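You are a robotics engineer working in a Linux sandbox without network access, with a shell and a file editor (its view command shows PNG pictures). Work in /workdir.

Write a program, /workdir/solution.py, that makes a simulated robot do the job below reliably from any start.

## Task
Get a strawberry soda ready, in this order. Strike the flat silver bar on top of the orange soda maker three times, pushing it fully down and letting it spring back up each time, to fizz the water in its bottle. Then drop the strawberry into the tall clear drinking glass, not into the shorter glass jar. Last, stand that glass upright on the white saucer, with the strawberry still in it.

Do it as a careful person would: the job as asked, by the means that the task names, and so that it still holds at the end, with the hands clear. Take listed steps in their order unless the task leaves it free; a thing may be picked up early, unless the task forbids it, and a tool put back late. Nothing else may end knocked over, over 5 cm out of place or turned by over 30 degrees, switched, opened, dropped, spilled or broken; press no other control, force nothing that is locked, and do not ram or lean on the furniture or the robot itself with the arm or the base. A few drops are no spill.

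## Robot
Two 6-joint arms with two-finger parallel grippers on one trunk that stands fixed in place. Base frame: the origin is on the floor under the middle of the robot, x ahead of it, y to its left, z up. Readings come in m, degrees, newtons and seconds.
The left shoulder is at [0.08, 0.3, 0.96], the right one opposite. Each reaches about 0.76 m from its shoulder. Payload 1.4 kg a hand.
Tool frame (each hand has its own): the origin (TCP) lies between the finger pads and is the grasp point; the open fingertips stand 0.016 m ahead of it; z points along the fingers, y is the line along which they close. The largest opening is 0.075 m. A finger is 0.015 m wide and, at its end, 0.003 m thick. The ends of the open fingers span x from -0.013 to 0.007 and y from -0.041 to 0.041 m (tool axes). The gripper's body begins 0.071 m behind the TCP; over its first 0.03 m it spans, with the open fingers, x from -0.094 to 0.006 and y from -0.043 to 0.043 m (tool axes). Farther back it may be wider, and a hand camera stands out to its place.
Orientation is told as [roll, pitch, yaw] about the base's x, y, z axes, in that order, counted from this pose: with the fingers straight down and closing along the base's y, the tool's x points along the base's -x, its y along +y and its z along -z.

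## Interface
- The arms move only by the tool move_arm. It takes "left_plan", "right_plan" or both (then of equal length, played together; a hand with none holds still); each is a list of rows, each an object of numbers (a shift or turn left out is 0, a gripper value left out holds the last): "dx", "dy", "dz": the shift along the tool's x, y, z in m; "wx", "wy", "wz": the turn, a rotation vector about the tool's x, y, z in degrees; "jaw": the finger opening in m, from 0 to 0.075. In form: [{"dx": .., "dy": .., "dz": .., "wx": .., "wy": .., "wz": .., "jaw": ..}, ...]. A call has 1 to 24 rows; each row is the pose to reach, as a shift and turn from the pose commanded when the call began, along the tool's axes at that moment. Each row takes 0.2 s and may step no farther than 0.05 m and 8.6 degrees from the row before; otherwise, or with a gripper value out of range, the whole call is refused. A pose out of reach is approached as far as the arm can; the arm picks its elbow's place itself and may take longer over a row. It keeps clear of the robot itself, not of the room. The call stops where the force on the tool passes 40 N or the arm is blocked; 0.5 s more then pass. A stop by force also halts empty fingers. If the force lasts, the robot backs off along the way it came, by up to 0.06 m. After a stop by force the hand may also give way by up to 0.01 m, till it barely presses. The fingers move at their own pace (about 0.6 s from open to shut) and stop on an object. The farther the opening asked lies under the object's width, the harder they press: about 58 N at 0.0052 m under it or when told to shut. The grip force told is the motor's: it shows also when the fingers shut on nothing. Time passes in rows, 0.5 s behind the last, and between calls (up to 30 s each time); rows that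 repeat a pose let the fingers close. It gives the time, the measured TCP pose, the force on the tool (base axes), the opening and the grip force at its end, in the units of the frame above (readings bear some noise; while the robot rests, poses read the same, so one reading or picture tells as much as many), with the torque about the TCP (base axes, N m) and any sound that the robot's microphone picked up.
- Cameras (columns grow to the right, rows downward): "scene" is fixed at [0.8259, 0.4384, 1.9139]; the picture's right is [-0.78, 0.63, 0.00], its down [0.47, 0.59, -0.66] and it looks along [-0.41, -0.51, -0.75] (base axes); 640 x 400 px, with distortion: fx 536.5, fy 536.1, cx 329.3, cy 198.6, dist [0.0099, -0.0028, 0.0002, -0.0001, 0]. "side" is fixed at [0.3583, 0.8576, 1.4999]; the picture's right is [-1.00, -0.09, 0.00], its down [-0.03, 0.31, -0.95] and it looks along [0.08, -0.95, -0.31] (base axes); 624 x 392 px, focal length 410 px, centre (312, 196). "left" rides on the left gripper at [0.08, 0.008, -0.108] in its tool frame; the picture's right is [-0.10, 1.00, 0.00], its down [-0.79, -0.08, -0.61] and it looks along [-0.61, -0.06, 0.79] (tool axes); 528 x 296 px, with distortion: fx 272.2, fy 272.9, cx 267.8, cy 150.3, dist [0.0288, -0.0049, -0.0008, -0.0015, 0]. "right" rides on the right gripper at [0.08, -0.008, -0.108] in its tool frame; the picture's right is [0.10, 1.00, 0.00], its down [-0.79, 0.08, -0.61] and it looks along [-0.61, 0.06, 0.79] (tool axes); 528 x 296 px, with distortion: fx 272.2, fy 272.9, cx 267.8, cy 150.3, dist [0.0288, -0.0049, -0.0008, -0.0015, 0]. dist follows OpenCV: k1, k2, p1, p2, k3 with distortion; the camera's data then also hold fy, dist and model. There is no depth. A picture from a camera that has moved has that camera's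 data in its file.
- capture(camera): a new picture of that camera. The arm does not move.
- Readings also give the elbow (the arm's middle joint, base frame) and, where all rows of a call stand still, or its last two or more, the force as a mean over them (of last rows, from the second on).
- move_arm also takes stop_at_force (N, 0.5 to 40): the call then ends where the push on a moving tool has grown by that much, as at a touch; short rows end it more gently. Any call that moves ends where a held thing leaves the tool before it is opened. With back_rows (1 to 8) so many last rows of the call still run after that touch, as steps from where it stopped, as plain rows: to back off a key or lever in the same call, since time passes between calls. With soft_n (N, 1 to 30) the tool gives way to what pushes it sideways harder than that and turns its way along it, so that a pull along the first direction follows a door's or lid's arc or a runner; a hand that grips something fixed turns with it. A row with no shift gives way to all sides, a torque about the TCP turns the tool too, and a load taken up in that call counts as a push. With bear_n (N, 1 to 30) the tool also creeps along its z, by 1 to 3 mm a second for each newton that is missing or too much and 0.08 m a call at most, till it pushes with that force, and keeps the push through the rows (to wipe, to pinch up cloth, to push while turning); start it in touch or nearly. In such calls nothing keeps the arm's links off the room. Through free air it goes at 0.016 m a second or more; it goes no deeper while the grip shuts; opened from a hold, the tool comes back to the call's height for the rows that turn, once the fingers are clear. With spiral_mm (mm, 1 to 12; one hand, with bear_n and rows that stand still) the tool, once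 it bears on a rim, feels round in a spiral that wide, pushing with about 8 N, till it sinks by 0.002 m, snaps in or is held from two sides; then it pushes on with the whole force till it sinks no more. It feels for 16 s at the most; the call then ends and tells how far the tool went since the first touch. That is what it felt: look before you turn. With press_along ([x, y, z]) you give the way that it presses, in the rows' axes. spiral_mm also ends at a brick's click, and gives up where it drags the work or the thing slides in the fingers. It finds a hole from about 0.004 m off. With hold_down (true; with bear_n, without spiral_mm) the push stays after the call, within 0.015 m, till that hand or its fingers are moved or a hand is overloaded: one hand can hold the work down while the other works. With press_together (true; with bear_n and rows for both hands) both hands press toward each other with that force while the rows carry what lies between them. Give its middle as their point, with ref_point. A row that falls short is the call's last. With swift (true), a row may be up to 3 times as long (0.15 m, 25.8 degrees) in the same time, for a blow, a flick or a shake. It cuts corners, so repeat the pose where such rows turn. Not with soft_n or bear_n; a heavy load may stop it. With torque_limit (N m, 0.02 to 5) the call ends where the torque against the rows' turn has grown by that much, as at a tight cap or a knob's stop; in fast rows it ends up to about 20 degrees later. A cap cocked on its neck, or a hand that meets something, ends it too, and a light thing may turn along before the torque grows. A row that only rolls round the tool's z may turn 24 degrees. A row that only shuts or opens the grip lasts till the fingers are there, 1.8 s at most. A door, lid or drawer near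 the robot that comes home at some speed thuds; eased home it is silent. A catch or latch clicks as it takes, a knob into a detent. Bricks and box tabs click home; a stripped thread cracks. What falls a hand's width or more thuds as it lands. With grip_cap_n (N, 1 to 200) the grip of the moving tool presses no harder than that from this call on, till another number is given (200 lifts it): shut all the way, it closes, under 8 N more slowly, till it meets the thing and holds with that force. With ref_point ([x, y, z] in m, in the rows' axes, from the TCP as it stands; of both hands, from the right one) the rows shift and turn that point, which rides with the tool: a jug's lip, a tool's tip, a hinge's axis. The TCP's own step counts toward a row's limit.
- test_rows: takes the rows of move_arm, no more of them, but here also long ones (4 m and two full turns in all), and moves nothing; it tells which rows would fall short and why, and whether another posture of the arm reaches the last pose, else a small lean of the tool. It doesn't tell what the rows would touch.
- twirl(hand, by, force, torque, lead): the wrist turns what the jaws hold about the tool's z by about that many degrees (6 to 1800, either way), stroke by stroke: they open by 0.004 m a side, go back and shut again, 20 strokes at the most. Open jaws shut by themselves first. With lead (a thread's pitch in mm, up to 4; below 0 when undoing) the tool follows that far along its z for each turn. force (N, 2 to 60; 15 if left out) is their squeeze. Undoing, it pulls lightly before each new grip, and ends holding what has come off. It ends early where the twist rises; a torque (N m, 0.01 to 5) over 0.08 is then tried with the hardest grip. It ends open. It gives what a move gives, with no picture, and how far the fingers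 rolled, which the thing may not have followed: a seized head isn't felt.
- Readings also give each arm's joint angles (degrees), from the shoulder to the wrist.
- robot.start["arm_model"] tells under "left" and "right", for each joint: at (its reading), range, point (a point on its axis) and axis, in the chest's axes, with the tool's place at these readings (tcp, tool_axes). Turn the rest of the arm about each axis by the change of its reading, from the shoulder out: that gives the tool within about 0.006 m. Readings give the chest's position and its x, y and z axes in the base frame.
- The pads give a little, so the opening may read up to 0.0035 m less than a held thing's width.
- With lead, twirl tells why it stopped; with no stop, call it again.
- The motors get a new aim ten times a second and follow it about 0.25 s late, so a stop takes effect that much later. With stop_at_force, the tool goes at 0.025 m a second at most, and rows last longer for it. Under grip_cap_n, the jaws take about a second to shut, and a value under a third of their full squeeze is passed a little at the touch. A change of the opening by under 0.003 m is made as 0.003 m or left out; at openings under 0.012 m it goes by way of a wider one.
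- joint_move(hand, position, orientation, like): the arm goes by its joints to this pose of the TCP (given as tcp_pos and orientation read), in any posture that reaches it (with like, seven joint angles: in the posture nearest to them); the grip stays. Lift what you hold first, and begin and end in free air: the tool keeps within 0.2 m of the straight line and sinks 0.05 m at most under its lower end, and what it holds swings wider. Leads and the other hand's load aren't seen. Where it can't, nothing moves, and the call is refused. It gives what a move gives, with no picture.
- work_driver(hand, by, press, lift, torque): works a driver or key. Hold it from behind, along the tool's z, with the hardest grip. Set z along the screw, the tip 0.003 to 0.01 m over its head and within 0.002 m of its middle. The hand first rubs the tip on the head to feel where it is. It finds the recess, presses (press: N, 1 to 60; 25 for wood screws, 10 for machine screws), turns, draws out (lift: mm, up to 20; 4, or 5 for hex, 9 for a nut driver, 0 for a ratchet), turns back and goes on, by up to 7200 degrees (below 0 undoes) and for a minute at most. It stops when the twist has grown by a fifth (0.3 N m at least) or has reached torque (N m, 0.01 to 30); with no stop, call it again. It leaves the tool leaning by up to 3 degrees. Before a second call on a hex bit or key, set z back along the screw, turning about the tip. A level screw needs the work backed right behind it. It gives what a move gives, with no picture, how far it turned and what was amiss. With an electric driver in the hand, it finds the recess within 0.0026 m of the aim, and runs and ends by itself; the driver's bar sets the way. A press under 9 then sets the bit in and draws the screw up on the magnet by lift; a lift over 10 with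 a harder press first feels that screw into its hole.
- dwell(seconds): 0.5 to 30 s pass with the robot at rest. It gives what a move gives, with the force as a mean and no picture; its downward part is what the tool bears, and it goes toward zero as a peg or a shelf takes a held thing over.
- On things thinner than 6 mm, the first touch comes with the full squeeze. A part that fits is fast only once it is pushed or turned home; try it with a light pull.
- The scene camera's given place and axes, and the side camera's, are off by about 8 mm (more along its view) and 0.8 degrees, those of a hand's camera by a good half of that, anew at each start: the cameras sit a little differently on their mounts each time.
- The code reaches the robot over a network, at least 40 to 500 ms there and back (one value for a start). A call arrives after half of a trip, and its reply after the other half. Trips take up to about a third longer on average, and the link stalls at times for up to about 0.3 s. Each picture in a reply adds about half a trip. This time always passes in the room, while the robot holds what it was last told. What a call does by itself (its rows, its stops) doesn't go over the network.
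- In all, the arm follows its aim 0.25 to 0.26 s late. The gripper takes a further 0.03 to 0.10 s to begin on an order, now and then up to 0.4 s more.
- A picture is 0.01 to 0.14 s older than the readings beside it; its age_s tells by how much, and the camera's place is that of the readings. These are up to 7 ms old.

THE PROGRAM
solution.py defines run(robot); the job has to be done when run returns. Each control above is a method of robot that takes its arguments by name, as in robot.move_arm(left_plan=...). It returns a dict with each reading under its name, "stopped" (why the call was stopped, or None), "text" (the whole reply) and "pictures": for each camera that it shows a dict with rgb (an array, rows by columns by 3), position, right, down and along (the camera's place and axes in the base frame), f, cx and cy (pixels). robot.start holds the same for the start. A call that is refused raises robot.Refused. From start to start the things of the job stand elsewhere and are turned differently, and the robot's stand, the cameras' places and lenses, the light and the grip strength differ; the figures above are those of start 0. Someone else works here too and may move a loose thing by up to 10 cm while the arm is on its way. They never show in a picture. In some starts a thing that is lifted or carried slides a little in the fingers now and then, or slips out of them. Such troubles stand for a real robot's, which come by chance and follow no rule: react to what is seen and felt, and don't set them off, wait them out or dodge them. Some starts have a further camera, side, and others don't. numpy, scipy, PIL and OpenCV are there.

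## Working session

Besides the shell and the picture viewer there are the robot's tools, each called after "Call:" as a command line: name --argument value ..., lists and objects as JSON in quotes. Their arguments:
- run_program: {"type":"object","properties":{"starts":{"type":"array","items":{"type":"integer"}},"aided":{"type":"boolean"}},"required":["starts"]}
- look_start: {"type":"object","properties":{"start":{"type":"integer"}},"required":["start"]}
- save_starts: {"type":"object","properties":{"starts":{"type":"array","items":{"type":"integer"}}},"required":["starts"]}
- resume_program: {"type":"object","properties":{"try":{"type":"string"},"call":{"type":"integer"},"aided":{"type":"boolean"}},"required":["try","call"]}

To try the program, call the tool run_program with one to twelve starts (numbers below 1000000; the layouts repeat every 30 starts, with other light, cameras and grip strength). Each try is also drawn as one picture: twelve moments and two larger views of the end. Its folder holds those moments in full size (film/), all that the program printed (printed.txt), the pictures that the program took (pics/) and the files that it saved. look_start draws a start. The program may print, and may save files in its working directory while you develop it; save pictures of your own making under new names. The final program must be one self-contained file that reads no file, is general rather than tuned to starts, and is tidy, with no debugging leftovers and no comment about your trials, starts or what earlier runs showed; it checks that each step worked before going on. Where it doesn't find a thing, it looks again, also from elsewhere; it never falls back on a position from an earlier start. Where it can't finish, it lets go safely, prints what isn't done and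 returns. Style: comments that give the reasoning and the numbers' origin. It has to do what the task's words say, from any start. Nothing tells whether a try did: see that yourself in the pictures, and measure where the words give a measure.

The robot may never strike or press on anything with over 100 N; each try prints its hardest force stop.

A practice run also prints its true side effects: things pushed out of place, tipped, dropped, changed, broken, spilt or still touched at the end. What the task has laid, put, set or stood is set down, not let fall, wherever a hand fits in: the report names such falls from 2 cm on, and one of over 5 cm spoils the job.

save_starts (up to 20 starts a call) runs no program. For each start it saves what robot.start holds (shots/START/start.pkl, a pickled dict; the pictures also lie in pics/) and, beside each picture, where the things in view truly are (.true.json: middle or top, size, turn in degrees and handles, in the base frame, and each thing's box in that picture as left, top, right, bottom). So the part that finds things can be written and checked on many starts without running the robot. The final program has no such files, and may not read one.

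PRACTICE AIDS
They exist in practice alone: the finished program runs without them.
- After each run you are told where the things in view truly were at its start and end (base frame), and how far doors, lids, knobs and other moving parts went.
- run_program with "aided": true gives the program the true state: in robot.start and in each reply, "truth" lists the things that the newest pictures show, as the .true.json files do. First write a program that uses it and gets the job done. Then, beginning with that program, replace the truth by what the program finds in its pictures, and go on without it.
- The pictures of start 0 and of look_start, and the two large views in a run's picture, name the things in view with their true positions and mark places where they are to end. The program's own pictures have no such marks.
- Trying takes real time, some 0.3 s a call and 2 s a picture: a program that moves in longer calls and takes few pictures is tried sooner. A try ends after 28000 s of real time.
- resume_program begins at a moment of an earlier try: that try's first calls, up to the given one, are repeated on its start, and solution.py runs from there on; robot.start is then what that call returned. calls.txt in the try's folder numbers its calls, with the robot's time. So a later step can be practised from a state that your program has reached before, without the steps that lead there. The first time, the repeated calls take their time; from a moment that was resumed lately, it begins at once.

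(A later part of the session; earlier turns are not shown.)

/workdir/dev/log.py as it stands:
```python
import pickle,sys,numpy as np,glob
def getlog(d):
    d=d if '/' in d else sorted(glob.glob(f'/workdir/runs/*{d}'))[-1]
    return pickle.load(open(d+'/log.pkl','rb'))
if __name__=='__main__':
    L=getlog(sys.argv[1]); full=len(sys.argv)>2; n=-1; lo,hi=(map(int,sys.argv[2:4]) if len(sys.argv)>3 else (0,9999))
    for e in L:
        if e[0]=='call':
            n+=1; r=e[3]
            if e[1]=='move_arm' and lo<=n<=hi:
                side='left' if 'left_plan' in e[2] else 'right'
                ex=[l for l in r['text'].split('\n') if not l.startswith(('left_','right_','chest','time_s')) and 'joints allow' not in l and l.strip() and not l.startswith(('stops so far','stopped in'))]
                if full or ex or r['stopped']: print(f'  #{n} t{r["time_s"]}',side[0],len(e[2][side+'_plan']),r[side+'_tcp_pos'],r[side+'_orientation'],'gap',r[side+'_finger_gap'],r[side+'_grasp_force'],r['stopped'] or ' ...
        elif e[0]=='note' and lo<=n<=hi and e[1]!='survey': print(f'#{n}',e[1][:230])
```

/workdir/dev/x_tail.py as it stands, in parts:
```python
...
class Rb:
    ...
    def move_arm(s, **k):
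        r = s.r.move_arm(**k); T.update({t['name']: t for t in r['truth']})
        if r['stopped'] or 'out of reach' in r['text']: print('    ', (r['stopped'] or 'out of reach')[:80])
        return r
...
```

```bash
cd /workdir/dev && sed -n 286,340p p4_job.py; cat devtail.py; cat summ.py t64.py ed.py
```

```text
        note('strike', tilt, arm.place - place, 'lever', lever())  #DEV
        if arm.place[2] < place[2] - 0.095:
            raise Setback("the fingers went past the bar")
        if not replies[0]["stopped"] and arm.place[2] < down[0][2] + 0.085:
            replies.append(arm.follow([(flat(down[0]) + (arm.place[2] - 0.09) * UP, down[1])], swift=True))
            note('deeper', arm.place - place, 'lever', lever())  #DEV
        clicked = any("click" in reply["text"] for reply in replies)
        self.strikes += clicked
        arm.line(place + 0.01 * UP, axes, pace=0.045)
        if not clicked:
            raise Setback("the bar didn't click")

    # The strawberry

    def plan_berry_grip(self, arms, berry):
        """The best (arm, gripping pose, pose just before it) that keeps the hand off the other things."""
        others = [GLASS, SAUCER] if apart(berry, self.places[SAUCER]) > SAUCER_RADIUS else [GLASS]
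        best, least = None, np.inf
        # Tilted by over 45 degrees, the hand's camera would be down on the counter.
        for arm, swerve, tilt in itertools.product(arms, range(-105, 106, 15), range(0, 46, 5)):
            heading = arm.heading_to(berry) + swerve
            axes = attitude(heading, tilt)
            grip = berry + BERRY_WAIST * UP - axes @ BERRY_PAD, axes
            before = grip[0] - 0.04 * axes[:, 2], axes
            cost = (abs(swerve) / 90 + abs(tilt - 20) / 30 + 5 * max(apart(arm.base, self.places[GLASS]) - 0.5, 0)
                    + sum(1.5 * max(np.cos(np.radians(2 * (heading - miss))), 0) for miss in self.misses))
            if cost > least or not (arm.reaches(*grip) and arm.reaches(*before) and arm.over(*before)):
                continue
            way = [grip, *straight(grip, before, 0.02), *straight(before, arm.over(*before), 0.03)]
            room = self.clearance(arm, way, BERRY_JAW, *others)
            cost += 100 * max(0.025 - room, 0)
            if room > 0.002 and cost < least:
                best, least = (arm, grip, before), cost
        return best

    @staticmethod
    def straddle(arm, goal, sag):
        """Lower the open fingers round the berry, and end with their tips just clear of the counter."""
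        # Straight down for the last bit, as tips that meet the counter while going forward wedge.
        arm.settle(goal + 0.012 * UP, within=0.003)
        # In free air the aim sinks up to 0.007 more than the hand does; beyond that, the tips have touched.
        for _ in range(8):
            if arm.place[2] > goal[2] - 0.004 and arm.aim[0][2] - arm.place[2] > sag - 0.008:
                arm.shift(arm.place - 0.004 * UP)
        # Fingers that shut on the counter jam and then lurch, which crushes the berry. A light touch
        # can't be felt, but a hand that has risen by more than its links flex is free.
        lowest = arm.place[2]
        note('lowest', arm.place - goal, arm.aim[0][2] - arm.place[2] - sag)  #DEV
        for _ in range(16):
            if arm.place[2] > lowest + 0.0008:
                return
            arm.shift(arm.place + 0.002 * UP)
        raise Setback("the hand is caught")

    def pick_berry(self):


# ---- development harness ----
import pickle, traceback, time
_LOG = []; _T = {}
def _fmt(x):
    if isinstance(x, (float, np.floating)): return f'{x:.4f}'
    if isinstance(x, np.ndarray): return str(x.round(4).tolist())
    if isinstance(x, dict): return '{' + ', '.join(f'{k}: {_fmt(v)}' for k, v in x.items()) + '}'
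    if isinstance(x, (list, tuple)): return '[' + ', '.join(map(_fmt, x)) + ']'
    return str(x)
_NAMES = {'glass': 'water glass', 'saucer': 'saucer', 'strawberry': 'strawberry', 'soda maker': 'soda maker lever'}
def note(*a, view=None, found=None):
    extra = ''
    if view is not None:
        _LOG.append(('spot', a[0], dict(eye=view.eye, picture=view.picture, open=np.packbits(view.open), doubt=view.doubt), [vars(f) for f in found], dict(_T)))
        if _NAMES.get(a[0]) in _T: extra = ' true ' + str(_T[_NAMES[a[0]]]['centre'])
    _LOG.append(('note', ' '.join(map(_fmt, a)) + extra))
def lever(): return _T.get('soda maker lever', {}).get('now')
RESCUE = False
def rescue(view, name, near, reach, found):
    if not RESCUE or name not in (GLASS, SAUCER) or _NAMES[name] not in _T: return found
    c = np.array(_T[_NAMES[name]]['centre']) - [0, 0, 0.055 if name == GLASS else 0.012]
    good = bool(found) and found[0].score >= ENOUGH[name] * max(found[0].share, 0.5)
    if good and apart(found[0].place, c) < 0.04: return found
    if apart(c, near) > 0.04:
        if good: note('RESCUE false', name)
        return []
    note('RESCUE', name); found = FINDERS[name](view, c, 0.02)
    for f in found: f.score = 1
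    return found
class _Robot:
    def __init__(s, r): s.r = r; s.start = r.start; s.Refused = r.Refused; s.n = 0; _LOG.append(('call', 'start', {}, r.start)); s.truth(r.start)
    def truth(s, reply): _T.update({t['name']: t for t in reply.get('truth', [])})
    def __getattr__(s, name):
        def call(**kw):
            reply = getattr(s.r, name)(**kw); s.n += 1; s.truth(reply); _LOG.append(('call', name, kw, reply))
            return reply
        return call
_run = run
def run(robot):
    t0 = time.process_time()
    try: _run(_Robot(robot))
    except Exception: print(traceback.format_exc())
    finally:
        print('cpu', round(time.process_time() - t0)); pickle.dump(_LOG, open('log.pkl', 'wb'))
import sys,glob,re,os
from log import *
for d in sorted(glob.glob(f'/workdir/runs/{sys.argv[1]}_*'),key=lambda d:int(d.split('start')[-1])):
    if not os.path.exists(d+'/log.pkl'): continue
    L=getlog(d); n=-1; out=[]; lev=[]; T={}; hist={}
    for e in L:
        if e[0]=='call':
            n+=1; r=e[3]
            for t in r.get('truth',[]):
                if t['name'] in('water glass','saucer','strawberry'):
                    c=np.array(t['centre']); h=hist.setdefault(t['name'],[(n,c)])
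                    if np.linalg.norm(c-h[-1][1])>0.0025: h.append((n,c))
            if r.get('stopped'): out.append(f'#{n} STOP '+re.sub(r'.*hand\): |;.*|\(the read.*','',r['stopped'])[:60])
        elif e[0]=='note':
            s=e[1]
            if s.startswith(('strike','deeper')): lev.append(s.split()[-1][:3])
            if s.startswith(('RESCUE','SETBACK','glass gap','on saucer','strawberry gap')): out.append(f'#{n} '+s[:50])
    g=hist['water glass']; s=hist['saucer']
    pre=[(k,((c-g[0][1])*1000).round().astype(int).tolist()) for k,c in g[1:] if np.linalg.norm(c-g[0][1])<0.03 and abs(c[2]-g[0][1][2])<0.004][:3]
    print(d.split('/')[-1],n,'calls; lever',' '.join(lev),'| final',((g[-1][1]-s[-1][1])*1000).round().astype(int).tolist(),'nudged',pre,'\n   ','; '.join(out)[:700], open(d+'/printed.txt').read().strip().replace('\n',' ')[-200:])
from log import *
import os
R=[]
for d in sorted(glob.glob('/workdir/runs/0[1-9]*_*')):
    if not os.path.exists(d+'/log.pkl'): continue
    try: L=getlog(d)
    except Exception: continue
    calls=[e for e in L if e[0]=='call']; n=-1
    for e in L:
        if e[0]=='call': n+=1
        elif e[0]=='note' and e[1].startswith('strawberry gap'):
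            c=calls[n]; s='left' if 'left_plan' in c[2] else 'right'; r=c[3]; p=calls[n-1][3]
            nxt=[x[3] for x in calls[n+1:n+4] if x[1]=='move_arm']
            b0=[t for t in p.get('truth',[]) if t['name']=='strawberry']; b1=[t for t in r.get('truth',[]) if t['name']=='strawberry']
            mv=np.round((np.array(b1[0]['centre'])-b0[0]['centre'])*1000) if b0 and b1 else None
            if r[s+'_finger_gap']>0.01: R.append((r[s+'_grasp_force'],d.split('/')[-1],c[2].get('grip_cap_n'),round(r['time_s']-p['time_s'],1),r[s+'_finger_gap'],[(x[s+'_finger_gap'],x[s+'_grasp_force']) for x in nxt[:2]],mv))
R.sort(key=lambda x:-x[0])
for r in R[:22]: print(*r)
print(len(R),np.percentile([r[0] for r in R],[0,10,25,50,75,90,100]))
for r in R[-5:]: print(*r)
def sub(f,a,b):
    f='/workdir/dev/'+f; s=open(f).read(); assert s.count(a)==1,(f,a,s.count(a)); open(f,'w').write(s.replace(a,b))
def between(f,a,b,new):
    f='/workdir/dev/'+f; s=open(f).read(); assert s.count(a)==1,(f,a,s.count(a)); i=s.index(a); j=s.index(b,i+1) if b else len(s); open(f,'w').write(s[:i]+new+s[j:])
```

```bash
cd /workdir/dev && cat p1_vis.py p2_find.py
```

```text
# ---------------------------------------------------------------------------------------------
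# Pictures
# ---------------------------------------------------------------------------------------------

class View:
    """One picture with its camera. Fitting needs only the steps across edges in a few layers."""

    def __init__(self, picture, doubt=0.015):
        self.eye = np.array(picture["position"], float)
        # A camera that is turned wrong sees the counter lean, but still from its own true height.
        self.lean, self.doubt = np.zeros(2), doubt  # rad
        self.height, self.height_doubt = self.eye[2] - COUNTER, 0.012
        self.axes = np.array([picture["right"], picture["down"], picture["along"]], float)
        self.focal = np.array([picture["f"], picture.get("fy", picture["f"])], float)
        self.centre = np.array([picture["cx"], picture["cy"]], float)
        self.rgb = picture['rgb']; self.picture = picture  #DEV
        self.dist = np.array(picture.get("dist", np.zeros(5)), float)
        # Logarithms make steps independent of the lighting; the 8 tames the grain in shadows.
        red, green, blue = np.moveaxis(np.log(picture["rgb"].astype(np.float32) + 8), 2, 0)
        # The kitchen is mostly grey, so the median of a colour is the camera's cast.
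        warm, yellow = (layer - np.median(layer) for layer in (red - green, green - blue))
        # (warm, yellow) is (1.2, 0.1) on the berry, (0.7, 0.5) on the soda maker and (0.4, 0.6)
        # on wood. In "tint" the marble's brown veins cancel, while glass and china add 0.02 a wall;
        # it is left out on and beside strong colours, which would drown that. Glass dims grey but
        # only dulls orange, so warmth counts as "light", and either shows as a step down.
        loud = cv2.dilate((cv2.blur(warm, (3, 3)) > 0.3).astype(np.uint8), np.ones((5, 5), np.uint8)) > 0
        self.layers = {"light": (red + green + blue) / 3 + np.maximum(warm - 0.15, 0),
                       "tint": np.where(loud, np.nan, green - 0.65 * red - 0.35 * blue),
                       "plain": np.clip((0.3 - np.abs(warm + yellow)) / 0.15, 0, 1),
                       "red": warm - 1.5 * np.maximum(yellow, 0),
                       "orange": np.clip(np.minimum(warm - 0.7 * yellow, yellow - 0.1) / 0.2, 0, 1)}
        self.open = np.ones(red.shape, bool)  # False where the fingers hide the room
        self.blurred = {}

    def trust(self, sighting):
        """Take the counter to lie as it did under a thing that was seen from much the same pose."""
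        up = sighting.axes[:, 2]
        self.lean, self.doubt = up[:2] / up[2], 0.015
        self.height, self.height_doubt = (self.eye - sighting.place) @ up, 0.004
        return self

    def project(self, points):
        seen = (points - self.eye) @ self.axes.T
        depth = np.maximum(seen[..., 2], 0.005)
        x, y = np.clip(seen[..., 0] / depth, -2, 2), np.clip(seen[..., 1] / depth, -2, 2)
        k1, k2, p1, p2, k3 = self.dist
        r2 = x * x + y * y
        radial = 1 + r2 * (k1 + r2 * (k2 + r2 * k3))
        return np.stack([x * radial + 2 * p1 * x * y + p2 * (r2 + 2 * x * x),
                         y * radial + 2 * p2 * x * y + p1 * (r2 + 2 * y * y)], -1) * self.focal + self.centre

    def rays(self, pixels):
        ideal = (np.asarray(pixels, float) - self.centre) / self.focal
        ideal = cv2.undistortPoints(ideal.reshape(-1, 1, 2), np.eye(3), self.dist)[:, 0]
        return unit(np.c_[ideal, np.ones(len(ideal))] @ self.axes)

    def pixels_per_metre(self, points):
        return self.focal[0] / np.maximum((points - self.eye) @ self.axes[2], 0.03)

    def hide(self, points):
        """Leave out what a convex body with these corners covers, and 3 px around it."""
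        covered = np.zeros(self.open.shape, np.uint8)
        cv2.fillConvexPoly(covered, cv2.convexHull(np.round(self.project(points)).astype(np.int32)), 1)
        self.open &= cv2.dilate(covered, np.ones((7, 7), np.uint8)) == 0
        self.blurred = {}

    def sample(self, layer, blur, pixels):
        """Blurred values at rows of pixels; NaN where hidden or outside the picture."""
        if (layer, blur) not in self.blurred:
            known = self.open & np.isfinite(self.layers[layer])
            image = (cv2.GaussianBlur(np.where(known, self.layers[layer], 0), (0, 0), blur)
                     / (cv2.GaussianBlur(known.astype(np.float32), (0, 0), blur) + 1e-6))
            self.blurred[layer, blur] = np.where(known, image, np.nan).astype(np.float32)
        return cv2.remap(self.blurred[layer, blur], pixels.astype(np.float32), None,
                         cv2.INTER_LINEAR, borderValue=np.nan)

    def edge(self, points, inward):
        """Pixels and inward normals of curves (a row each), given the way inward in the room."""
        pixels = self.project(points)
        normals = unit(np.gradient(pixels, axis=1))[..., ::-1] * [1, -1]
        normals *= np.sign((normals * (self.project(points + 1e-3 * inward) - pixels)).sum(-1, keepdims=True))
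        return pixels, normals

    def step(self, layer, edge, width):
        """Inside minus outside, taken `width` px to either side of an edge."""
        pixels, normals = edge
        return (self.sample(layer, 0.6 * width, pixels + width * normals)
                - self.sample(layer, 0.6 * width, pixels - width * normals))

    def groove(self, layer, edge, width):
        """By how much a line is darker than the darker of its two sides, `width` px off."""
        pixels, normals = edge
        inside, line, outside = (self.sample(layer, 0.3 * width, pixels + side * width * normals) for side in (1, 0, -1))
        return np.minimum(inside, outside) - line


def refine(score, starts, spread, widths, count=200):
    """Climb score(tries, width) from each start by the cross-entropy method, from blurred to sharp."""
    noise = np.random.default_rng(0)
    means = np.array(starts, float)[:, None]
    covers = np.diag(np.square(spread))[None]
    for width in np.repeat(widths, 4):
        tries = means + noise.standard_normal((count, len(spread))) @ np.linalg.cholesky(covers).swapaxes(1, 2)
        scores = score(tries.reshape(-1, len(spread)), width).reshape(-1, count, 1)
        steps = np.take_along_axis(tries, np.argsort(-scores, 1)[:, :count // 8], 1) - means
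        covers = 0.3 * covers + 0.7 * steps.swapaxes(1, 2) @ steps / steps.shape[1]
        means = means + steps.mean(1, keepdims=True)
    return means[:, 0]


# ---------------------------------------------------------------------------------------------
# Finding things. A pose is (x, y, z of the foot, lean toward x, lean toward y[, turn]).
# ---------------------------------------------------------------------------------------------

@dataclass
class Sighting:
    place: np.ndarray   # the point under the thing's middle, on what it stands on
    axes: np.ndarray    # columns: the thing's own x, y and up
    score: float        # how well the picture bears it out: 0 not at all, about 0.8 at best
    share: float = 1.0  # the part of its outline that is in view

    def point(self, own):
        return self.place + self.axes @ own


def axes_of(poses):
    up = unit(np.c_[poses[:, 3:5], np.ones(len(poses))])
    turn = poses[:, 5] if poses.shape[1] > 5 else np.zeros(len(poses))
    side = unit(np.cross(up, np.c_[np.cos(turn), np.sin(turn), np.zeros(len(poses))]))
    return np.stack([np.cross(side, up), side, up], -1)


def height_error(view, poses):
    return ((view.eye - poses[:, :3]) * axes_of(poses)[:, :, 2]).sum(1) - view.height


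def oddness(view, poses):
    """Squared standard scores of poses, for things that stand upright on the counter."""
    return ((height_error(view, poses) / view.height_doubt) ** 2
            + ((poses[:, 3:5] - view.lean) ** 2).sum(1) / view.doubt ** 2)


def scatter(view, near, reach, count):
    """Likely poses of something upright, strewn over a disc of the counter."""
    noise = np.random.default_rng(0)
    angle, distance = noise.uniform(0, 2 * np.pi, count), reach * np.sqrt(noise.uniform(0, 1, count))
    poses = np.c_[near[0] + distance * np.cos(angle), near[1] + distance * np.sin(angle), np.zeros(count),
                  noise.normal(view.lean, 0.6 * view.doubt, (count, 2))]
    poses[:, 2] = height_error(view, poses) + noise.normal(0, view.height_doubt / 2, count)
    return poses


class Lathe:
    """Points of a round thing, by radius, angle from the side facing the camera, and height."""

    def __init__(self, view, poses):
        self.foot, self.up = poses[:, None, :3], axes_of(poses)[:, None, :, 2]
        to_eye = view.eye - self.foot
        self.eye_height = (to_eye * self.up).sum(-1, keepdims=True)
        to_eye = to_eye - self.eye_height * self.up
        self.eye_distance = np.linalg.norm(to_eye, axis=-1, keepdims=True)
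        self.near = unit(to_eye)
        self.side = np.cross(self.up, self.near)

    def at(self, radius, angle, height):
        return self.foot + radius * (np.cos(angle) * self.near + np.sin(angle) * self.side) + height * self.up


def like(step, expected):
    """About 1 for a step of the expected size; 0 for none, and for one far too big to be it."""
    ratio = step / expected
    return ratio / (1 + (ratio / 2) ** 4)


def glass_evidence(view, poses, width, height=GLASS_HEIGHT):
    """Rows of signs for a glass at each pose, about 1 each if it is there, and NaN where hidden."""
    def radius(level):
        # Of its hollow. The wall around that is 0.004 thick.
        return 0.026 + 0.006 * (level - GLASS_FLOOR) / (height - GLASS_FLOOR)

    glass = Lathe(view, poses)
    graze = np.arccos(np.clip(radius(glass.eye_height) / glass.eye_distance, -0.99, 0.99))
    levels = spread_over(GLASS_FLOOR, height, 12)
    signs = []
    for hand in (1, -1):
        # From outside, each side shows as a step to darker, then a dark line where the tint sets in.
        outer, inner = (view.edge(glass.at(radius(levels) + wall, hand * graze, levels), -hand * glass.side)
                        for wall in (0.004, 0.0))
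        signs += [np.tanh(-view.step("light", outer, width) / 0.15),
                  np.tanh(view.groove("light", inner, 2 * width) / 0.1),
                  like(view.step("tint", inner, width), 0.03)]
    near = spread_over(-0.85, 0.85, 12) * graze
    far = np.pi + spread_over(-0.85, 0.85, 12) * (np.pi - graze)
    # Across the floor's edge and either half of the rim, one more wall lies toward the other end.
    for angles, level, other in ((near, GLASS_FLOOR, height), (near, height, GLASS_FLOOR),
                                 (far, height, GLASS_FLOOR)):
        arc = glass.at(radius(level), angles, level)
        edge = view.edge(arc, glass.at(radius(other), angles, other) - arc)
        signs.append(like(view.step("tint", edge, width), 0.02))
    # Jugs and bottles look much alike, but they stand on wood or coloured plastic.
    ground = view.sample("plain", 2, view.project(glass.at(0.04, spread_over(-2, 2, 10), 0)))
    return np.hstack(signs) * np.minimum(np.nan_to_num(ground, nan=1).mean(1, keepdims=True) + 0.2, 1)


def jar_evidence(view, poses, width):
    return glass_evidence(view, poses, width, JAR_HEIGHT)


def saucer_evidence(view, poses, width):
    """The rim is a little greener than the counter, and brighter (all that is left in glare)."""
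    saucer = Lathe(view, poses)
    rim = saucer.at(SAUCER_RADIUS, spread_over(-np.pi, np.pi, 48), SAUCER_HEIGHT)
    edge = view.edge(rim, saucer.at(0, 0, SAUCER_HEIGHT) - rim)
    return (like(view.step("tint", edge, width), 0.02) + np.tanh(view.step("light", edge, width) / 0.15)) / 2


def best_apart(poses, scores, count):
    """The best poses of those that lie 0.015 or more from a better one."""
    chosen = []
    while len(chosen) < count and np.isfinite(scores).any():
        chosen.append(poses[np.argmax(scores)])
        scores = np.where(np.linalg.norm(poses[:, :3] - chosen[-1][:3], axis=1) < 0.015, -np.inf, scores)
    return chosen


def search(view, evidence, near, reach, keep=5):
    """The best few fits of a round thing within `reach` of `near`, best first."""
    def fit(poses, width, hidden=0.0):
        return np.nan_to_num(evidence(view, poses, width), nan=hidden).mean(1) - 0.008 * oddness(view, poses)

    def score(poses, width, hidden=0.0):
        # Things mostly stay put, so a fit well over 0.015 from `near` has to be better by 0.12.
        return fit(poses, width, hidden) + 0.12 / (1 + (apart(poses[:, :3], near) / 0.015) ** 2)

    def fair(poses, width):
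        # Hidden signs count half of what true ones do, else the fit would shrink from what hides it.
        return score(poses, width, hidden=0.3)

    # From 8 mm, which draws in a rough guess, to 2 mm; but never finer than colours are sharp.
    widths = np.maximum(np.array([0.008, 0.005, 0.003, 0.002]) * view.pixels_per_metre(near), [3, 2.5, 2, 1.5])
    poses = np.vstack([scatter(view, near, 0.02, 2000), scatter(view, near, reach, int(min(4e5 * reach ** 2, 40000)))])
    poses = poses[in_working_area(poses[:, :3])][:30000]  # cv2.remap takes under 32768 rows
    if len(poses) == 0:
        return []
    spread = np.array([0.008] * 3 + [0.6 * view.doubt] * 2)
    poses = refine(score, best_apart(poses, score(poses, widths[0]), 24), spread, widths[:2], 64)
    poses = refine(fair, best_apart(poses, score(poses, widths[1]), keep), spread / 2, widths[1:], 128)
    poses = poses[np.argsort(-fair(poses, widths[2]))]
    shares = np.isfinite(evidence(view, poses, widths[3])).mean(1)
    found = map(Sighting, poses[:, :3], axes_of(poses), fit(poses, widths[2]), shares)
    return [sighting for sighting in found if apart(sighting.place, near) < reach + 0.02 and in_working_area(sighting.place)]


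def find_saucers(view, near, reach):
    return search(view, saucer_evidence, near, reach)


def find_glasses(view, near, reach):
    return search(view, glass_evidence, near, reach)


def is_jar(view, glass):
    """The jar is the same glass but shorter. The more of a glass is hidden, the better it fits as one, too."""
    margin = 0.09 + 0.3 * (1 - glass.share)
    return any(jar.score > glass.score + margin for jar in search(view, jar_evidence, glass.place, 0.04, keep=2))


# The berry's side, as (radius, height over its centre) when it stands on its leaves.
BERRY_PROFILE = np.array([(0.007, -0.0145), (0.0135, -0.0075), (0.011, 0.0045), (0.0025, 0.0155)])


def berry_extent(cosines):
    """How far the berry reaches from its centre in directions at these cosines to its axis."""
    cosines = np.clip(cosines, -1, 1)[..., None]
    return (BERRY_PROFILE[:, 0] * np.sqrt(1 - cosines ** 2) + BERRY_PROFILE[:, 1] * cosines).max(-1)


def fit_berry(view, outline):
    """Place the berry so that it touches all planes that touch the outline, however it lies."""
    rays = view.rays(outline)
    middle = unit(rays.mean(0))
    across = unit(np.cross(middle, view.axes[0]))
    angles = spread_over(0, 2 * np.pi, 24)
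    ways = np.cos(angles) * across + np.sin(angles) * np.cross(middle, across)
    slopes = (rays @ ways.T) / (rays @ middle)[:, None]
    # Where the outline runs along a finger or the picture's edge, it isn't the berry's own.
    free = cv2.erode(view.open.astype(np.uint8), np.ones((5, 5), np.uint8), borderValue=0)
    columns, rows = outline[slopes.argmax(0)].T
    own = free[rows, columns] > 0
    if own.sum() < 10:
        return None
    normals = unit(ways - slopes.max(0)[:, None] * middle)[own]
    distance = BERRY_RADIUS / np.mean(slopes.max(0))
    # The outline is good to about a pixel as a whole. The counter's height is the second gauge of
    # distance, good to 8 mm and to what the camera's doubtful tilt makes of the way there.
    edge_doubt = (distance / view.focal[0] + 0.0002) * np.sqrt(len(normals)) / 2
    counter_doubt = 0.008 + view.doubt * distance * np.linalg.norm(flat(middle))
    lies = np.vstack([UP, unit(np.random.default_rng(0).standard_normal((150, 3)))])
    depths = berry_extent(-lies[:, 2])
    system = np.vstack([normals / edge_doubt, UP / counter_doubt])
    wanted = np.vstack([-berry_extent(normals @ lies.T) / edge_doubt,
                        (COUNTER + depths - view.eye[2]) / counter_doubt])
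    centres = np.linalg.lstsq(system, wanted, rcond=None)[0]
    misfits = ((system @ centres - wanted) ** 2).sum(0)
    misfits[1:] += 0.15  # it stands unless the outline says otherwise
    best = np.argmin(misfits)
    return Sighting(view.eye + centres[:, best] - depths[best] * UP, np.eye(3),
                    0.8 * np.exp(-misfits[best] / 20), own.mean())


def find_berries(view, near, reach):
    red = cv2.GaussianBlur(view.layers["red"], (0, 0), 0.7)
    # Seen from its stalk, the ring of leaves cuts the red in two; gaps of up to 0.006 are bridged.
    bridge = cv2.getStructuringElement(cv2.MORPH_ELLIPSE, (min(int(0.006 * view.pixels_per_metre(near)), 15) | 1,) * 2)
    whole = cv2.morphologyEx((red > 0.25).astype(np.uint8), cv2.MORPH_CLOSE, bridge)
    outlines, _ = cv2.findContours(whole & view.open, cv2.RETR_EXTERNAL, cv2.CHAIN_APPROX_NONE)
    found = []
    for outline in outlines:
        left, top, width, height = cv2.boundingRect(outline)
        if cv2.contourArea(outline) >= 12 and red[top:top + height, left:left + width].max() > 0.55:
            found.append(fit_berry(view, outline[:, 0]))
    return sorted((berry for berry in found if berry and apart(berry.place, near) < reach),
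                  key=lambda berry: -berry.score)


def over_berry(view):
    """The line of sight over the top of the berry in a held glass, at worst the steepest in view."""
    # The hand's camera hangs upside down, and the glass fills the middle of its picture.
    column = int(view.centre[0])
    red = (view.layers["red"] > 0.25)[:int(view.centre[1]), column - 70:column + 70]
    _, _, patches, _ = cv2.connectedComponentsWithStats(red.astype(np.uint8))
    _, row = max([(100, 0)] + [(area, top + height) for _, top, _, height, area in patches[1:]])
    return view.rays([(column, row)])[0]


def block(low, high, rounding=0.0):
    """Points that span a box with rounded edges."""
    low, high = np.array(low), np.array(high)
    corner = (high - low) / 2 - rounding + rounding * unit(np.array(list(itertools.product((0, 1), repeat=3)))[1:])
    return np.vstack([(low + high) / 2 + corner * signs for signs in itertools.product((-1, 1), repeat=3)])


def pillar(x, *rings):
    """Points that span an upright round part, from its rings' (radius, height)."""
    angles = spread_over(0, 2 * np.pi, 20)
    return np.vstack([np.c_[x + radius * np.cos(angles), radius * np.sin(angles), np.full(20, height)]
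                      for radius, height in rings])


# The soda maker (x runs from its middle to its back), fitted to its outline in pictures. Each part
# has 1 if it is orange, and hides those before it: plate, column, bottle, head, bar.
MAKER_PARTS = [(block((-0.12, -0.065, 0.0), (0.12, 0.065, 0.02), 0.008), 1),
               (pillar(0.066, (0.048, 0.02), (0.048, 0.329)), 1),
               (pillar(-0.05, (0.04, 0.025), (0.04, 0.135), (0.019, 0.27)), 0),
               (block((-0.087, -0.037, 0.27), (0.05, 0.037, 0.329), 0.015), 1),
               (block((-0.1, -0.018, 0.352), (0.065, 0.018, 0.362)), 0)]
BAR_END = np.array([-0.09, 0.0, 0.362])  # on top of the bar, 0.01 from its free end


def find_makers(view, near, reach):
    """Draw the soda maker over the picture, and move it till it covers the orange."""
    orange = cv2.dilate(view.layers["orange"], np.ones((3, 3), np.uint8))  # its edges shine white
    gain = ((np.round(2 * orange) - 1) * view.open).astype(np.float32)
    size = np.count_nonzero(gain > 0)
    if size < 300:
        return []

    def tally(poses):
        """For each pose: the pixels in view that it covers, and of these the orange less the rest."""
        axes = axes_of(poses).transpose(0, 2, 1)
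        corners = [np.round(16 * view.project(poses[:, None, :3] + points @ axes)).astype(np.int32)
                   for points, _ in MAKER_PARTS]
        for k in range(len(poses)):
            drawn = np.zeros(gain.shape, np.uint8)
            for pixels, (_, colour) in zip(corners, MAKER_PARTS):
                cv2.fillConvexPoly(drawn, cv2.convexHull(pixels[k]), colour, cv2.LINE_8, 4)
            drawn &= view.open
            area = cv2.countNonZero(drawn)
            yield area, cv2.mean(gain, drawn)[0] * area

    def score(poses, _=None):
        # Its bottle faces the robot, give or take 0.3 rad.
        covered = np.array([value for _, value in tally(poses)]) / size
        return covered - 0.003 * (oddness(view, poses) + (poses[:, 5] / 0.3) ** 2)

    poses = np.pad(scatter(view, near, reach, 1500), ((0, 0), (0, 1)))
    spread = [0.02, 0.02, 0.012, 0.5 * view.doubt, 0.5 * view.doubt, 0.15]
    pose = refine(score, [poses[np.argmax(score(poses))]], spread, [None] * 4)
    area, value = next(tally(pose))
    return [Sighting(pose[0, :3], axes_of(pose)[0], 0.8 * value / max(area, 1000))]
```

```bash
cd /workdir/runs && ls -d 03[3-9]* && for d in 034_* 035_*; do echo == $d; cat $d/printed.txt | cut -c1-200 | head -60; done; cd ../dev; python3 t64.py | tail -30
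```

```text
033_start49
033_start50
033_start51
033_start52
033_start53
033_start54
033_start55
033_start56
034_start50
035_start50
== 034_start50
4 t131.3 g34.8 F0.1 | t132.8 g25.4 F2.7 | t133.9 g25.4 F2.6 | t136.1 g25.4 F3.3
4 t137.1 g40.4 F0.0 | t139.0 g24.2 F9.2 | t140.1 g24.2 F8.5 | t142.2 g24.2 F8.8
4 t143.6 g46.2 F0.1 | t145.9 g25.0 F4.1 | t147.0 g25.0 F4.8 | t149.1 g25.0 F4.1
4 t150.1 g50.0 F0.0 | t152.6 g25.4 F3.2 | t153.7 g25.4 F3.5 | t155.8 g25.4 F3.1
4 t156.9 g52.2 F0.1 | t159.3 g25.4 F3.1 | t160.4 g25.2 F2.4 | t162.6 g25.2 F3.0
4 t163.6 g54.2 F0.0 | t166.4 g25.2 F4.0 | t167.6 g25.2 F3.9 | t169.7 g25.0 F4.6
4 t170.7 g56.0 F0.2 | t173.4 g24.4 F6.6 | t174.6 g24.4 F6.5 | t176.8 g24.4 F6.9
4 t177.8 g58.4 F0.1 | t180.8 g25.2 F3.8 | t182.0 g25.2 F3.6 | t184.1 g25.2 F4.2
4 t185.1 g60.0 F0.0 | t188.3 g24.8 F4.9 | t189.4 g24.8 F4.4 | t191.6 g24.8 F4.2
4 t192.8 g62.8 F0.1 | t196.3 g24.4 F7.6 | t197.4 g24.4 F7.5 | t199.5 g24.4 F7.3
4 t200.6 g69.6 F0.0 | t204.2 g25.0 F4.0 | t205.3 g25.0 F3.8 | t207.5 g25.0 F4.9
2 t208.3 g30.0 F0.1 | t209.4 g24.0 F10.5 | t210.5 g22.8 F6.4 | t212.6 g22.8 F6.0
2 t213.6 g34.8 F0.0 | t215.2 g23.0 F5.5 | t216.4 g23.0 F6.5 | t218.5 g23.0 F6.1
2 t219.6 g38.0 F0.0 | t221.6 g23.0 F6.2 | t222.7 g23.0 F5.5 | t224.8 g23.0 F5.5
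2 t225.9 g40.0 F0.1 | t227.7 g23.2 F5.8 | t228.9 g23.2 F5.8 | t231.0 g23.2 F5.9
2 t232.1 g42.0 F0.1 | t234.1 g23.6 F3.4 | t235.2 g23.6 F3.2 | t237.3 g23.6 F3.3
2 t238.4 g43.6 F0.0 | t240.7 g23.2 F4.5 | t241.8 g23.2 F4.1 | t243.9 g23.2 F5.2
2 t244.9 g46.2 F0.1 | t247.4 g23.2 F5.5 | t248.5 g23.2 F5.2 | t250.6 g23.2 F4.8
2 t251.7 g50.2 F0.0 | t254.3 g23.2 F5.6 | t255.4 g23.2 F5.8 | t257.5 g23.2 F5.3
2 t258.5 g60.0 F0.1 | t261.8 g23.6 F4.0 | t262.9 g23.6 F3.5 | t265.1 g23.6 F3.4
1 t265.9 g29.6 F0.2 | t267.1 g24.0 F2.7 | t268.3 g24.0 F2.3 | t270.4 g24.0 F2.3
1 t271.4 g34.8 F0.1 | t273.1 g23.6 F3.5 | t274.2 g23.6 F4.1 | t276.3 g23.6 F3.7
1 t277.4 g39.6 F0.1 | t279.2 g23.8 F2.3 | t280.3 g23.8 F2.3 | t282.4 g23.8 F2.6
1 t283.5 g49.8 F0.0 | t286.7 g21.0 F19.3 | t287.8 g22.0 F6.2 | t289.9 g22.0 F5.6
== 035_start50
0.027 t132.4 g26.8 F0.2  | t133.5 g26.8 F0.3 
0.026 t135.6 g26.0 F1.5  | t136.7 g26.0 F1.1 
0.025 t139.3 g24.0 F9.3  | t140.5 g24.0 F8.7 
0.024 t142.6 g24.8 F4.1  | t143.7 g24.8 F4.7 
0.023 t145.8 g24.4 F7.8  | t146.9 g24.4 F8.0 
0.022 t149.3 g24.0 F10.0  | t150.5 g24.0 F10.3 
0.021 t152.6 g22.8 F15.6  | t153.7 g22.8 F15.4 
0.02 t155.8 g22.4 F15.6  | t156.9 g22.4 F15.2 
0.019 t159.0 g21.6 F17.2  | t160.1 g21.6 F17.7 
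0.018 t162.2 g20.6 F19.2  | t163.3 g20.6 F19.7 
16.8 029_start39 4 3.0 0.0227 [(0.0234, 6.1), (0.0234, 6.2)] [0. 3. 1.]
15.1 030_start44 4 3.2 0.0221 [(0.0231, 6.3), (0.0231, 6.5)] [0. 0. 0.]
12.3 033_start52 4 2.4 0.0235 [(0.022, 7.0), (0.022, 6.8)] [-1. -2.  1.]
11.1 029_start39 4 2.5 0.0242 [(0.0241, 6.9), (0.0241, 6.5)] [3. 0. 1.]
10.9 022_start43 4 2.0 0.0293 [(0.0258, 5.9), (0.0258, 6.5)] [-1. -1.  0.]
10.9 030_start42 4 3.0 0.0242 [(0.023, 7.8), (0.023, 8.1)] [-3. -3.  0.]
9.2 031_start41 4 2.1 0.0293 [(0.0499, 0.0), (0.0499, 0.2)] [1. 2. 1.]
9.1 028_start39 4 2.9 0.0247 [(0.0252, 6.3), (0.0252, 6.6)] [ 0. -1.  0.]
8.2 028_start39 4 2.7 0.0237 [(0.0237, 8.0), (0.0237, 7.6)] [0. 0. 1.]
7.6 020_start29 4 2.4 0.0243 [(0.0243, 7.3), (0.0243, 7.7)] [0. 0. 1.]
7.5 014_start29 4 2.4 0.0243 [(0.0243, 7.3), (0.0243, 8.0)] [ 0. -1.  1.]
7.4 011_start9 4 3.0 0.0246 [(0.0246, 6.4), (0.0244, 6.0)] [0. 0. 1.]
7.3 028_start36 4 2.5 0.0218 [(0.0218, 7.0), (0.0211, 5.1)] [0. 0. 1.]
7.3 031_start41 4 3.0 0.0246 [(0.0246, 6.4), (0.0246, 6.9)] [ 1. -1.  1.]
6.9 010_start7 4 2.6 0.0243 [(0.0243, 7.2), (0.0243, 7.3)] [0. 1. 1.]
6.9 021_start40 4 2.4 0.0244 [(0.0242, 5.3), (0.0237, 6.5)] [-5.  6.  1.]
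6.9 028_start39 4 2.5 0.0245 [(0.0245, 7.0), (0.0245, 7.3)] [-1. -2.  1.]
6.9 029_start43 4 2.4 0.0244 [(0.0244, 6.9), (0.0232, 4.0)] [ 1. -1.  1.]
6.9 030_start36 4 2.9 0.0242 [(0.0242, 7.0), (0.0246, 3.9)] [0. 0. 1.]
6.9 030_start42 4 2.7 0.0246 [(0.0246, 6.8), (0.0246, 6.4)] [0. 0. 1.]
6.8 020_start28 4 2.5 0.0244 [(0.0244, 6.5), (0.0242, 5.2)] [0. 0. 1.]
6.8 022_start43 4 2.6 0.0244 [(0.0244, 7.0), (0.0244, 7.0)] [ 1. -1.  1.]
130 [ 0.9   2.5   3.1   4.95  6.3   7.3  16.8 ]
2.2 011_start14 4 2.4 0.0256 [(0.0256, 2.5), (0.0256, 2.1)] [0. 0. 1.]
2.1 030_start41 4 2.5 0.0255 [(0.0255, 2.4), (0.0255, 2.9)] [-1.  1.  1.]
2.1 030_start44 4 2.5 0.0255 [(0.0255, 2.4), (0.0255, 2.4)] [ 1. -1.  1.]
1.4 028_start36 4 3.3 0.0117 [(0.0499, 0.1), (0.0499, 0.1)] [ 5. -2.  1.]
0.9 011_start12 4 5.9 0.0134 [(0.0502, 0.0), (0.0502, 0.1)] [ 0. -2.  0.]
```

```bash
cd /workdir && cat solution.py; grep -n -i "grip_cap" runs/033_start50/calls.txt | head; head -5 runs/035_start50/calls.txt; grep -n "strawberry gap" -B3 -A3 <(cd dev; python3 log.py 033_start52) | cut -c1-260
```

```text
def run(robot):
    s = 'left' if robot.start['left_tcp_pos'][2] < 0.95 else 'right'
    def mv(jaw, n=1, **k):
        return robot.move_arm(**{s + '_plan': [{'jaw': jaw}] * n}, **k)
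    def f(r): return f"t{r['time_s']:.1f} g{r[s + '_finger_gap'] * 1000:.1f} F{r[s + '_grasp_force']:.1f} " + str([l for l in r['text'].split('\n') if 'heard' in l] or '')
    for j in (0.027, 0.026, 0.025, 0.024, 0.023, 0.022, 0.021, 0.020, 0.019, 0.018):
        a = mv(0.032); b = mv(j); c = robot.dwell(seconds=0.5)
        print(j, f(b), '|', f(c))
        if c[s + '_grasp_force'] > 21: break
    mv(0.04)
1 0.9 s move_arm
2 2.1 s move_arm
3 3.8 s move_arm
4 4.6 s move_arm
5 6.6 s move_arm
23-#76 strawberry [[[0.4950, -0.0350, 0.8910], 0.7100, 1.0000]] true [0.5, -0.026, 0.905]
24-#82 lowest [0.0001, 0.0001, -0.0064] 0.0023
25-#85 straddle [0.0003, -0.0006, -0.0033]
26:#86 strawberry gap 0.0235
27-#90 glass [[[0.3820, -0.1360, 0.8770], 0.6600, 0.9100], [[0.4110, -0.1140, 0.8890], 0.2000, 0.4800]] true [0.388, -0.132, 0.945]
28-#94 glass [[[0.3870, -0.1370, 0.8860], 0.4200, 0.5900], [[0.4160, -0.1310, 0.8690], 0.2100, 0.7500]] true [0.388, -0.132, 0.945]
29-  #96 t144.1 r 1 [0.3832, -0.1419, 1.0367] [0.0, -24.6, 26.9] gap 0.037 0.1  ['heard: thud']
```

```bash
cd /workdir && sed -n 80,95p runs/035_start50/calls.txt; (cd dev; python3 log.py 033_start50 | grep -n -E "straddle|strawberry gap")
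```

```text
80 122.7 s move_arm
81 123.5 s move_arm
82 124.4 s move_arm
83 125.2 s move_arm
84 126.1 s move_arm
85 126.9 s move_arm
86 127.7 s move_arm
87 128.6 s move_arm
88 129.4 s move_arm
89 130.3 s move_arm
90 131.3 s move_arm
91 132.4 s move_arm
92 133.5 s dwell
93 134.5 s move_arm
94 135.6 s move_arm
95 136.7 s dwell
24:#89 straddle [0.0002, 0.0006, -0.0029]
25:#90 strawberry gap 0.0254
```

```bash
cd /workdir && cat > solution.py <<'EOF'
def run(robot):
    s = 'left' if robot.start['left_tcp_pos'][2] < 0.95 else 'right'
    def mv(jaw, n=1, **k):
        return robot.move_arm(**{s + '_plan': [{'jaw': jaw}] * n}, **k)
    def f(r): return f"g{r[s + '_finger_gap'] * 1000:.1f} F{r[s + '_grasp_force']:.1f}"
    for k in range(18):
        mv(0.04, grip_cap_n=200)
        out = []
        j = 0.0295 + (k % 6) * 0.0005
        while j > 0.015:
            r = mv(j, grip_cap_n=4); out.append(f"{j*1000:.1f}:" + f(r))
            if r[s + '_finger_gap'] > j + 0.0012: break
            j -= 0.003
        r = mv(0.0, grip_cap_n=4); out.append('0:' + f(r))
        r = robot.dwell(seconds=0.5); out.append(f(r))
        print(' | '.join(out))
    mv(0.04)
EOF
```

```text
(no output)
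```

Call:
resume_program --try "033_start50" --call 89 --aided true

```text
start 50: the program ran to its end; ended at 302 s after 153 calls; force stops 0; side effects: berry broken; picture: runs/036_start50/film.png
truly, at the start (base frame, m): soda maker lever middle [0.666, -0.03, 1.245], turned to -0.0 degrees (shut 0.0, open 8.0); strawberry middle [0.437, -0.009, 0.905], turned 101.0 degrees; water glass middle [0.431, -0.117, 0.945], turned 21.0 degrees; saucer middle [0.397, 0.204, 0.902], turned 101.0 degrees; scrub brush middle [0.41, 0.39, 0.925], turned 90.0 degrees; yogurt jar middle [0.48, 0.53, 0.933], turned -90.0 degrees; ice maker button middle [0.576, -0.51, 1.15], slid to -0.0 (shut 0.0, open 0.004); utensil drawer middle [0.5, 0.2, 0.748], slid to 0.0 (shut 0.0, open 0.359); berry bowl middle [0.43, -0.75, 0.916], turned 90.0 degrees; filtered water jug middle [0.665, 0.25, 0.964], turned -90.0 degrees; ice maker water jug middle [0.609, -0.506, 0.995], turned -90.0 degrees; gravity water filter middle [0.68, 0.25, 0.989], turned -90.0 degrees; water filter crock middle [0.68, 0.25, 1.143], turned -90.0 degrees; spoon drawer middle [0.501, -0.385, 0.748], slid to 0.0 (shut 0.0, open 0.359); ice bin middle [0.61, -0.394, 0.965], turned -90.0 degrees; yogurt starter cup middle [0.45, 0.69, 0.92], turned 90.0 degrees
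truly, at the end (base frame, m): soda maker lever middle [0.666, -0.03, 1.245], turned to -0.0 degrees (shut 0.0, open 8.0); strawberry middle [0.433, -0.01, 0.905], turned 98.0 degrees; water glass middle [0.431, -0.117, 0.945], turned 21.0 degrees; saucer middle [0.397, 0.204, 0.902], turned 101.0 degrees; soda maker bottle middle [0.63, -0.03, 1.012], turned -90.0 degrees; scrub brush middle [0.41, 0.39, 0.925], turned 90.0 degrees; utensil drawer middle [0.5, 0.2, 0.748], slid to 0.0 (shut 0.0, open 0.359); yogurt jar middle [0.48, 0.53, 0.933], turned -90.0 degrees; soda maker seal middle [0.63, -0.03, 1.138], slid to -0.0 (shut 0.0, open 0.008); soda maker middle [0.68, -0.03, 1.055], turned -90.0 degrees; filtered water jug middle [0.665, 0.25, 0.964], turned -90.0 degrees; gravity water filter middle [0.68, 0.25, 0.989], turned -90.0 degrees; yogurt starter cup middle [0.45, 0.69, 0.92], turned 90.0 degrees; yogurt maker button middle [0.588, 0.48, 0.934], slid to -0.0 (shut 0.0, open 0.004); spoon drawer middle [0.501, -0.385, 0.748], slid to 0.0 (shut 0.0, open 0.359); water filter crock middle [0.68, 0.25, 1.143], turned -90.0 degrees
truly, parts that move: soda maker lever turns from 0 (shut) to 8 (open) degrees: -0 at the start, -0 to -0 on the way, -0 at the end; ice maker button slides from 0 (shut) to 4 (open) mm: -0 at the start, -0 to -0 on the way, -0 at the end; utensil drawer slides from 0 (shut) to 359 (open) mm: 0 at the start, 0 to 0 on the way, 0 at the end; spoon drawer slides from 0 (shut) to 359 (open) mm: 0 at the start, 0 to 0 on the way, 0 at the end; soda maker seal slides from 0 (shut) to 8 (open) mm: -0 at the start, -0 to -0 on the way, -0 at the end; yogurt maker button slides from 0 (shut) to 4 (open) mm: -0 at the start, -0 to -0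 on the way, -0 at the end
29.5:g29.8 F0.1 | 26.5:g26.8 F0.2 | 23.5:g23.8 F11.4 | 20.5:g24.0 F6.6 | 0:g24.0 F6.2 | g24.0 F6.4
30.0:g30.0 F0.0 | 27.0:g26.0 F0.3 | 24.0:g23.6 F10.1 | 21.0:g23.4 F6.3 | 0:g23.4 F6.3 | g23.4 F6.3
30.5:g31.4 F0.1 | 27.5:g27.4 F0.0 | 24.5:g24.6 F1.4 | 21.5:g22.0 F19.4 | 18.5:g22.8 F6.2 | 0:g22.8 F6.6 | g22.8 F6.1
31.0:g29.8 F0.0 | 28.0:g26.8 F0.0 | 25.0:g24.0 F1.2 | 22.0:g22.8 F5.5 | 19.0:g22.8 F5.6 | 0:g22.8 F6.1 | g22.8 F5.4
31.5:g30.8 F0.1 | 28.5:g27.8 F0.1 | 25.5:g24.8 F0.2 | 22.5:g23.4 F3.5 | 19.5:g23.4 F4.6 | 0:g23.4 F3.5 | g23.4 F3.5
32.0:g31.2 F0.1 | 29.0:g27.2 F0.1 | 26.0:g24.4 F1.2 | 23.0:g23.6 F0.1 | 20.0:g20.0 F2.4 | 17.0:g20.0 F2.5 | 0:g20.0 F2.4 | g20.0 F2.3
29.5:g27.8 F0.1 | 26.5:g24.8 F0.1 | 23.5:g21.8 F0.1 | 20.5:g19.0 F6.7 | 17.5:g19.0 F6.7 | 0:g19.0 F6.4 | g19.0 F6.5
30.0:g30.8 F0.1 | 27.0:g27.8 F0.1 | 24.0:g24.8 F0.2 | 21.0:g21.8 F0.1 | 18.0:g19.6 F4.0 | 0:g19.6 F3.8 | g19.6 F4.3
30.5:g30.4 F0.1 | 27.5:g26.4 F0.1 | 24.5:g25.6 F0.0 | 21.5:g21.6 F0.0 | 18.5:g18.8 F8.1 | 15.5:g18.8 F8.2 | 0:g18.8 F8.1 | g18.8 F8.8
31.0:g30.8 F0.1 | 28.0:g27.8 F0.1 | 25.0:g23.8 F0.0 | 22.0:g20.8 F0.6 | 19.0:g19.6 F3.6 | 16.0:g19.6 F3.6 | 0:g19.6 F3.7 | g19.6 F3.4
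31.5:g30.4 F0.1 | 28.5:g27.6 F0.1 | 25.5:g26.4 F0.1 | 22.5:g22.4 F0.1 | 19.5:g19.2 F4.8 | 16.5:g19.2 F4.7 | 0:g19.2 F4.4 | g19.2 F4.8
32.0:g31.2 F0.0 | 29.0:g27.2 F0.2 | 26.0:g26.4 F0.1 | 23.0:g22.4 F0.0 | 20.0:g20.0 F0.1 | 17.0:g17.0 F6.2 | 0:g17.0 F6.2 | g17.0 F6.1
29.5:g27.8 F0.0 | 26.5:g26.8 F0.1 | 23.5:g22.8 F0.1 | 20.5:g18.8 F0.2 | 17.5:g17.2 F0.0 | 0:g14.8 F3.2 | g14.8 F3.5
30.0:g29.8 F0.1 | 27.0:g25.8 F0.0 | 24.0:g24.8 F0.0 | 21.0:g21.8 F0.1 | 18.0:g17.6 F0.1 | 15.0:g15.2 F1.2 | 0:g14.6 F3.5 | g14.6 F3.1
30.5:g30.4 F0.2 | 27.5:g26.4 F0.1 | 24.5:g25.4 F0.0 | 21.5:g22.4 F0.1 | 18.5:g18.4 F0.0 | 15.5:g14.8 F3.0 | 0:g14.8 F2.5 | g14.8 F2.6
31.0:g30.8 F0.0 | 28.0:g27.8 F0.2 | 25.0:g23.8 F0.1 | 22.0:g22.8 F0.0 | 19.0:g18.8 F0.1 | 16.0:g15.2 F2.6 | 0:g14.0 F9.2 | g14.0 F7.0
31.5:g31.0 F0.1 | 28.5:g27.0 F0.1 | 25.5:g23.0 F0.0 | 22.5:g23.0 F0.1 | 19.5:g19.0 F0.0 | 16.5:g15.2 F2.2 | 0:g14.2 F5.5 | g14.2 F5.7
32.0:g30.2 F0.0 | 29.0:g27.2 F0.1 | 26.0:g24.2 F0.1 | 23.0:g21.2 F0.0 | 20.0:g20.2 F0.0 | 17.0:g17.2 F0.0 | 0:g14.8 F3.7 | g14.8 F2.5
```

```bash
cd /workdir && cat > solution.py <<'EOF'
def run(robot):
    s = 'left' if robot.start['left_tcp_pos'][2] < 0.95 else 'right'
    print(robot.start['text'])
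    r = robot.dwell(seconds=0.5)
    print(r['text'])
EOF
cd dev; python3 - <<'EOF'
from log import *
L=getlog('/workdir/runs/033_start52'); calls=[e for e in L if e[0]=='call']
for n in range(82,97):
    c=calls[n]; r=c[3]
    if c[1]!='move_arm': continue
    s='right'
    print(n, r['time_s'], r[s+'_tcp_pos'], r[s+'_orientation'], r[s+'_finger_gap'], r[s+'_grasp_force'], r[s+'_force'], [ (t['centre'],t.get('turn')) for t in r.get('truth',[]) if t['name']=='strawberry'])
EOF
```

```text
82 128.4 [0.4913, -0.0346, 0.9044] [0.1, -20.5, 1.9] 0.05 0.1 [0.4, 1.1, 1.8] [([0.5, -0.026, 0.905], None)]
83 129.2 [0.4916, -0.035, 0.9044] [0.1, -20.5, 2.0] 0.05 0.1 [-1.3, -0.4, 0.6] [([0.5, -0.026, 0.905], None)]
84 129.9 [0.4916, -0.0352, 0.9043] [0.1, -20.4, 2.0] 0.05 0.1 [-4.5, -3.7, -2.1] [([0.5, -0.026, 0.905], None)]
85 130.7 [0.4915, -0.0353, 0.9075] [0.1, -20.4, 2.0] 0.05 0.0 [-5.3, -2.6, -2.2] [([0.5, -0.026, 0.905], None)]
86 133.1 [0.4907, -0.0356, 0.9083] [-0.2, -20.0, 2.1] 0.0235 12.3 [-8.5, -6.2, 0.5] [([0.499, -0.028, 0.906], None)]
87 134.7 [0.4906, -0.0359, 0.9406] [0.1, -20.5, 2.0] 0.022 7.0 [-4.3, -2.6, -1.7] [([0.499, -0.028, 0.939], None)]
88 136.2 [0.4912, -0.0354, 1.0486] [-0.1, -39.7, 1.9] 0.022 6.8 [8.7, 5.9, 5.6] [([0.499, -0.028, 1.054], None)]
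89 138.1 [0.3348, -0.1558, 1.0538] [0.0, -15.1, 27.4] 0.022 6.2 [4.2, 3.4, 4.1] [([0.342, -0.145, 1.051], None)]
91 139.8 [0.3837, -0.1362, 1.0642] [0.1, -24.4, 27.0] 0.022 6.7 [-4.5, -1.9, -5.0] [([0.391, -0.125, 1.065], None)]
92 140.8 [0.3917, -0.1374, 1.0268] [-0.2, -24.0, 27.0] 0.022 6.8 [4.4, 2.5, 2.8] [([0.399, -0.127, 1.028], None)]
93 141.6 [0.3897, -0.1379, 1.0286] [-0.2, -24.3, 27.0] 0.022 6.1 [3.3, 2.1, 1.7] [([0.397, -0.128, 1.03], None)]
95 143.2 [0.3835, -0.1418, 1.0348] [-0.2, -24.3, 27.0] 0.022 6.2 [0.9, 1.3, -1.8] [([0.391, -0.131, 1.036], None)]
96 144.1 [0.3832, -0.1419, 1.0367] [0.0, -24.6, 26.9] 0.037 0.1 [2.6, 1.2, 1.2] [([0.391, -0.131, 0.914], None)]
```

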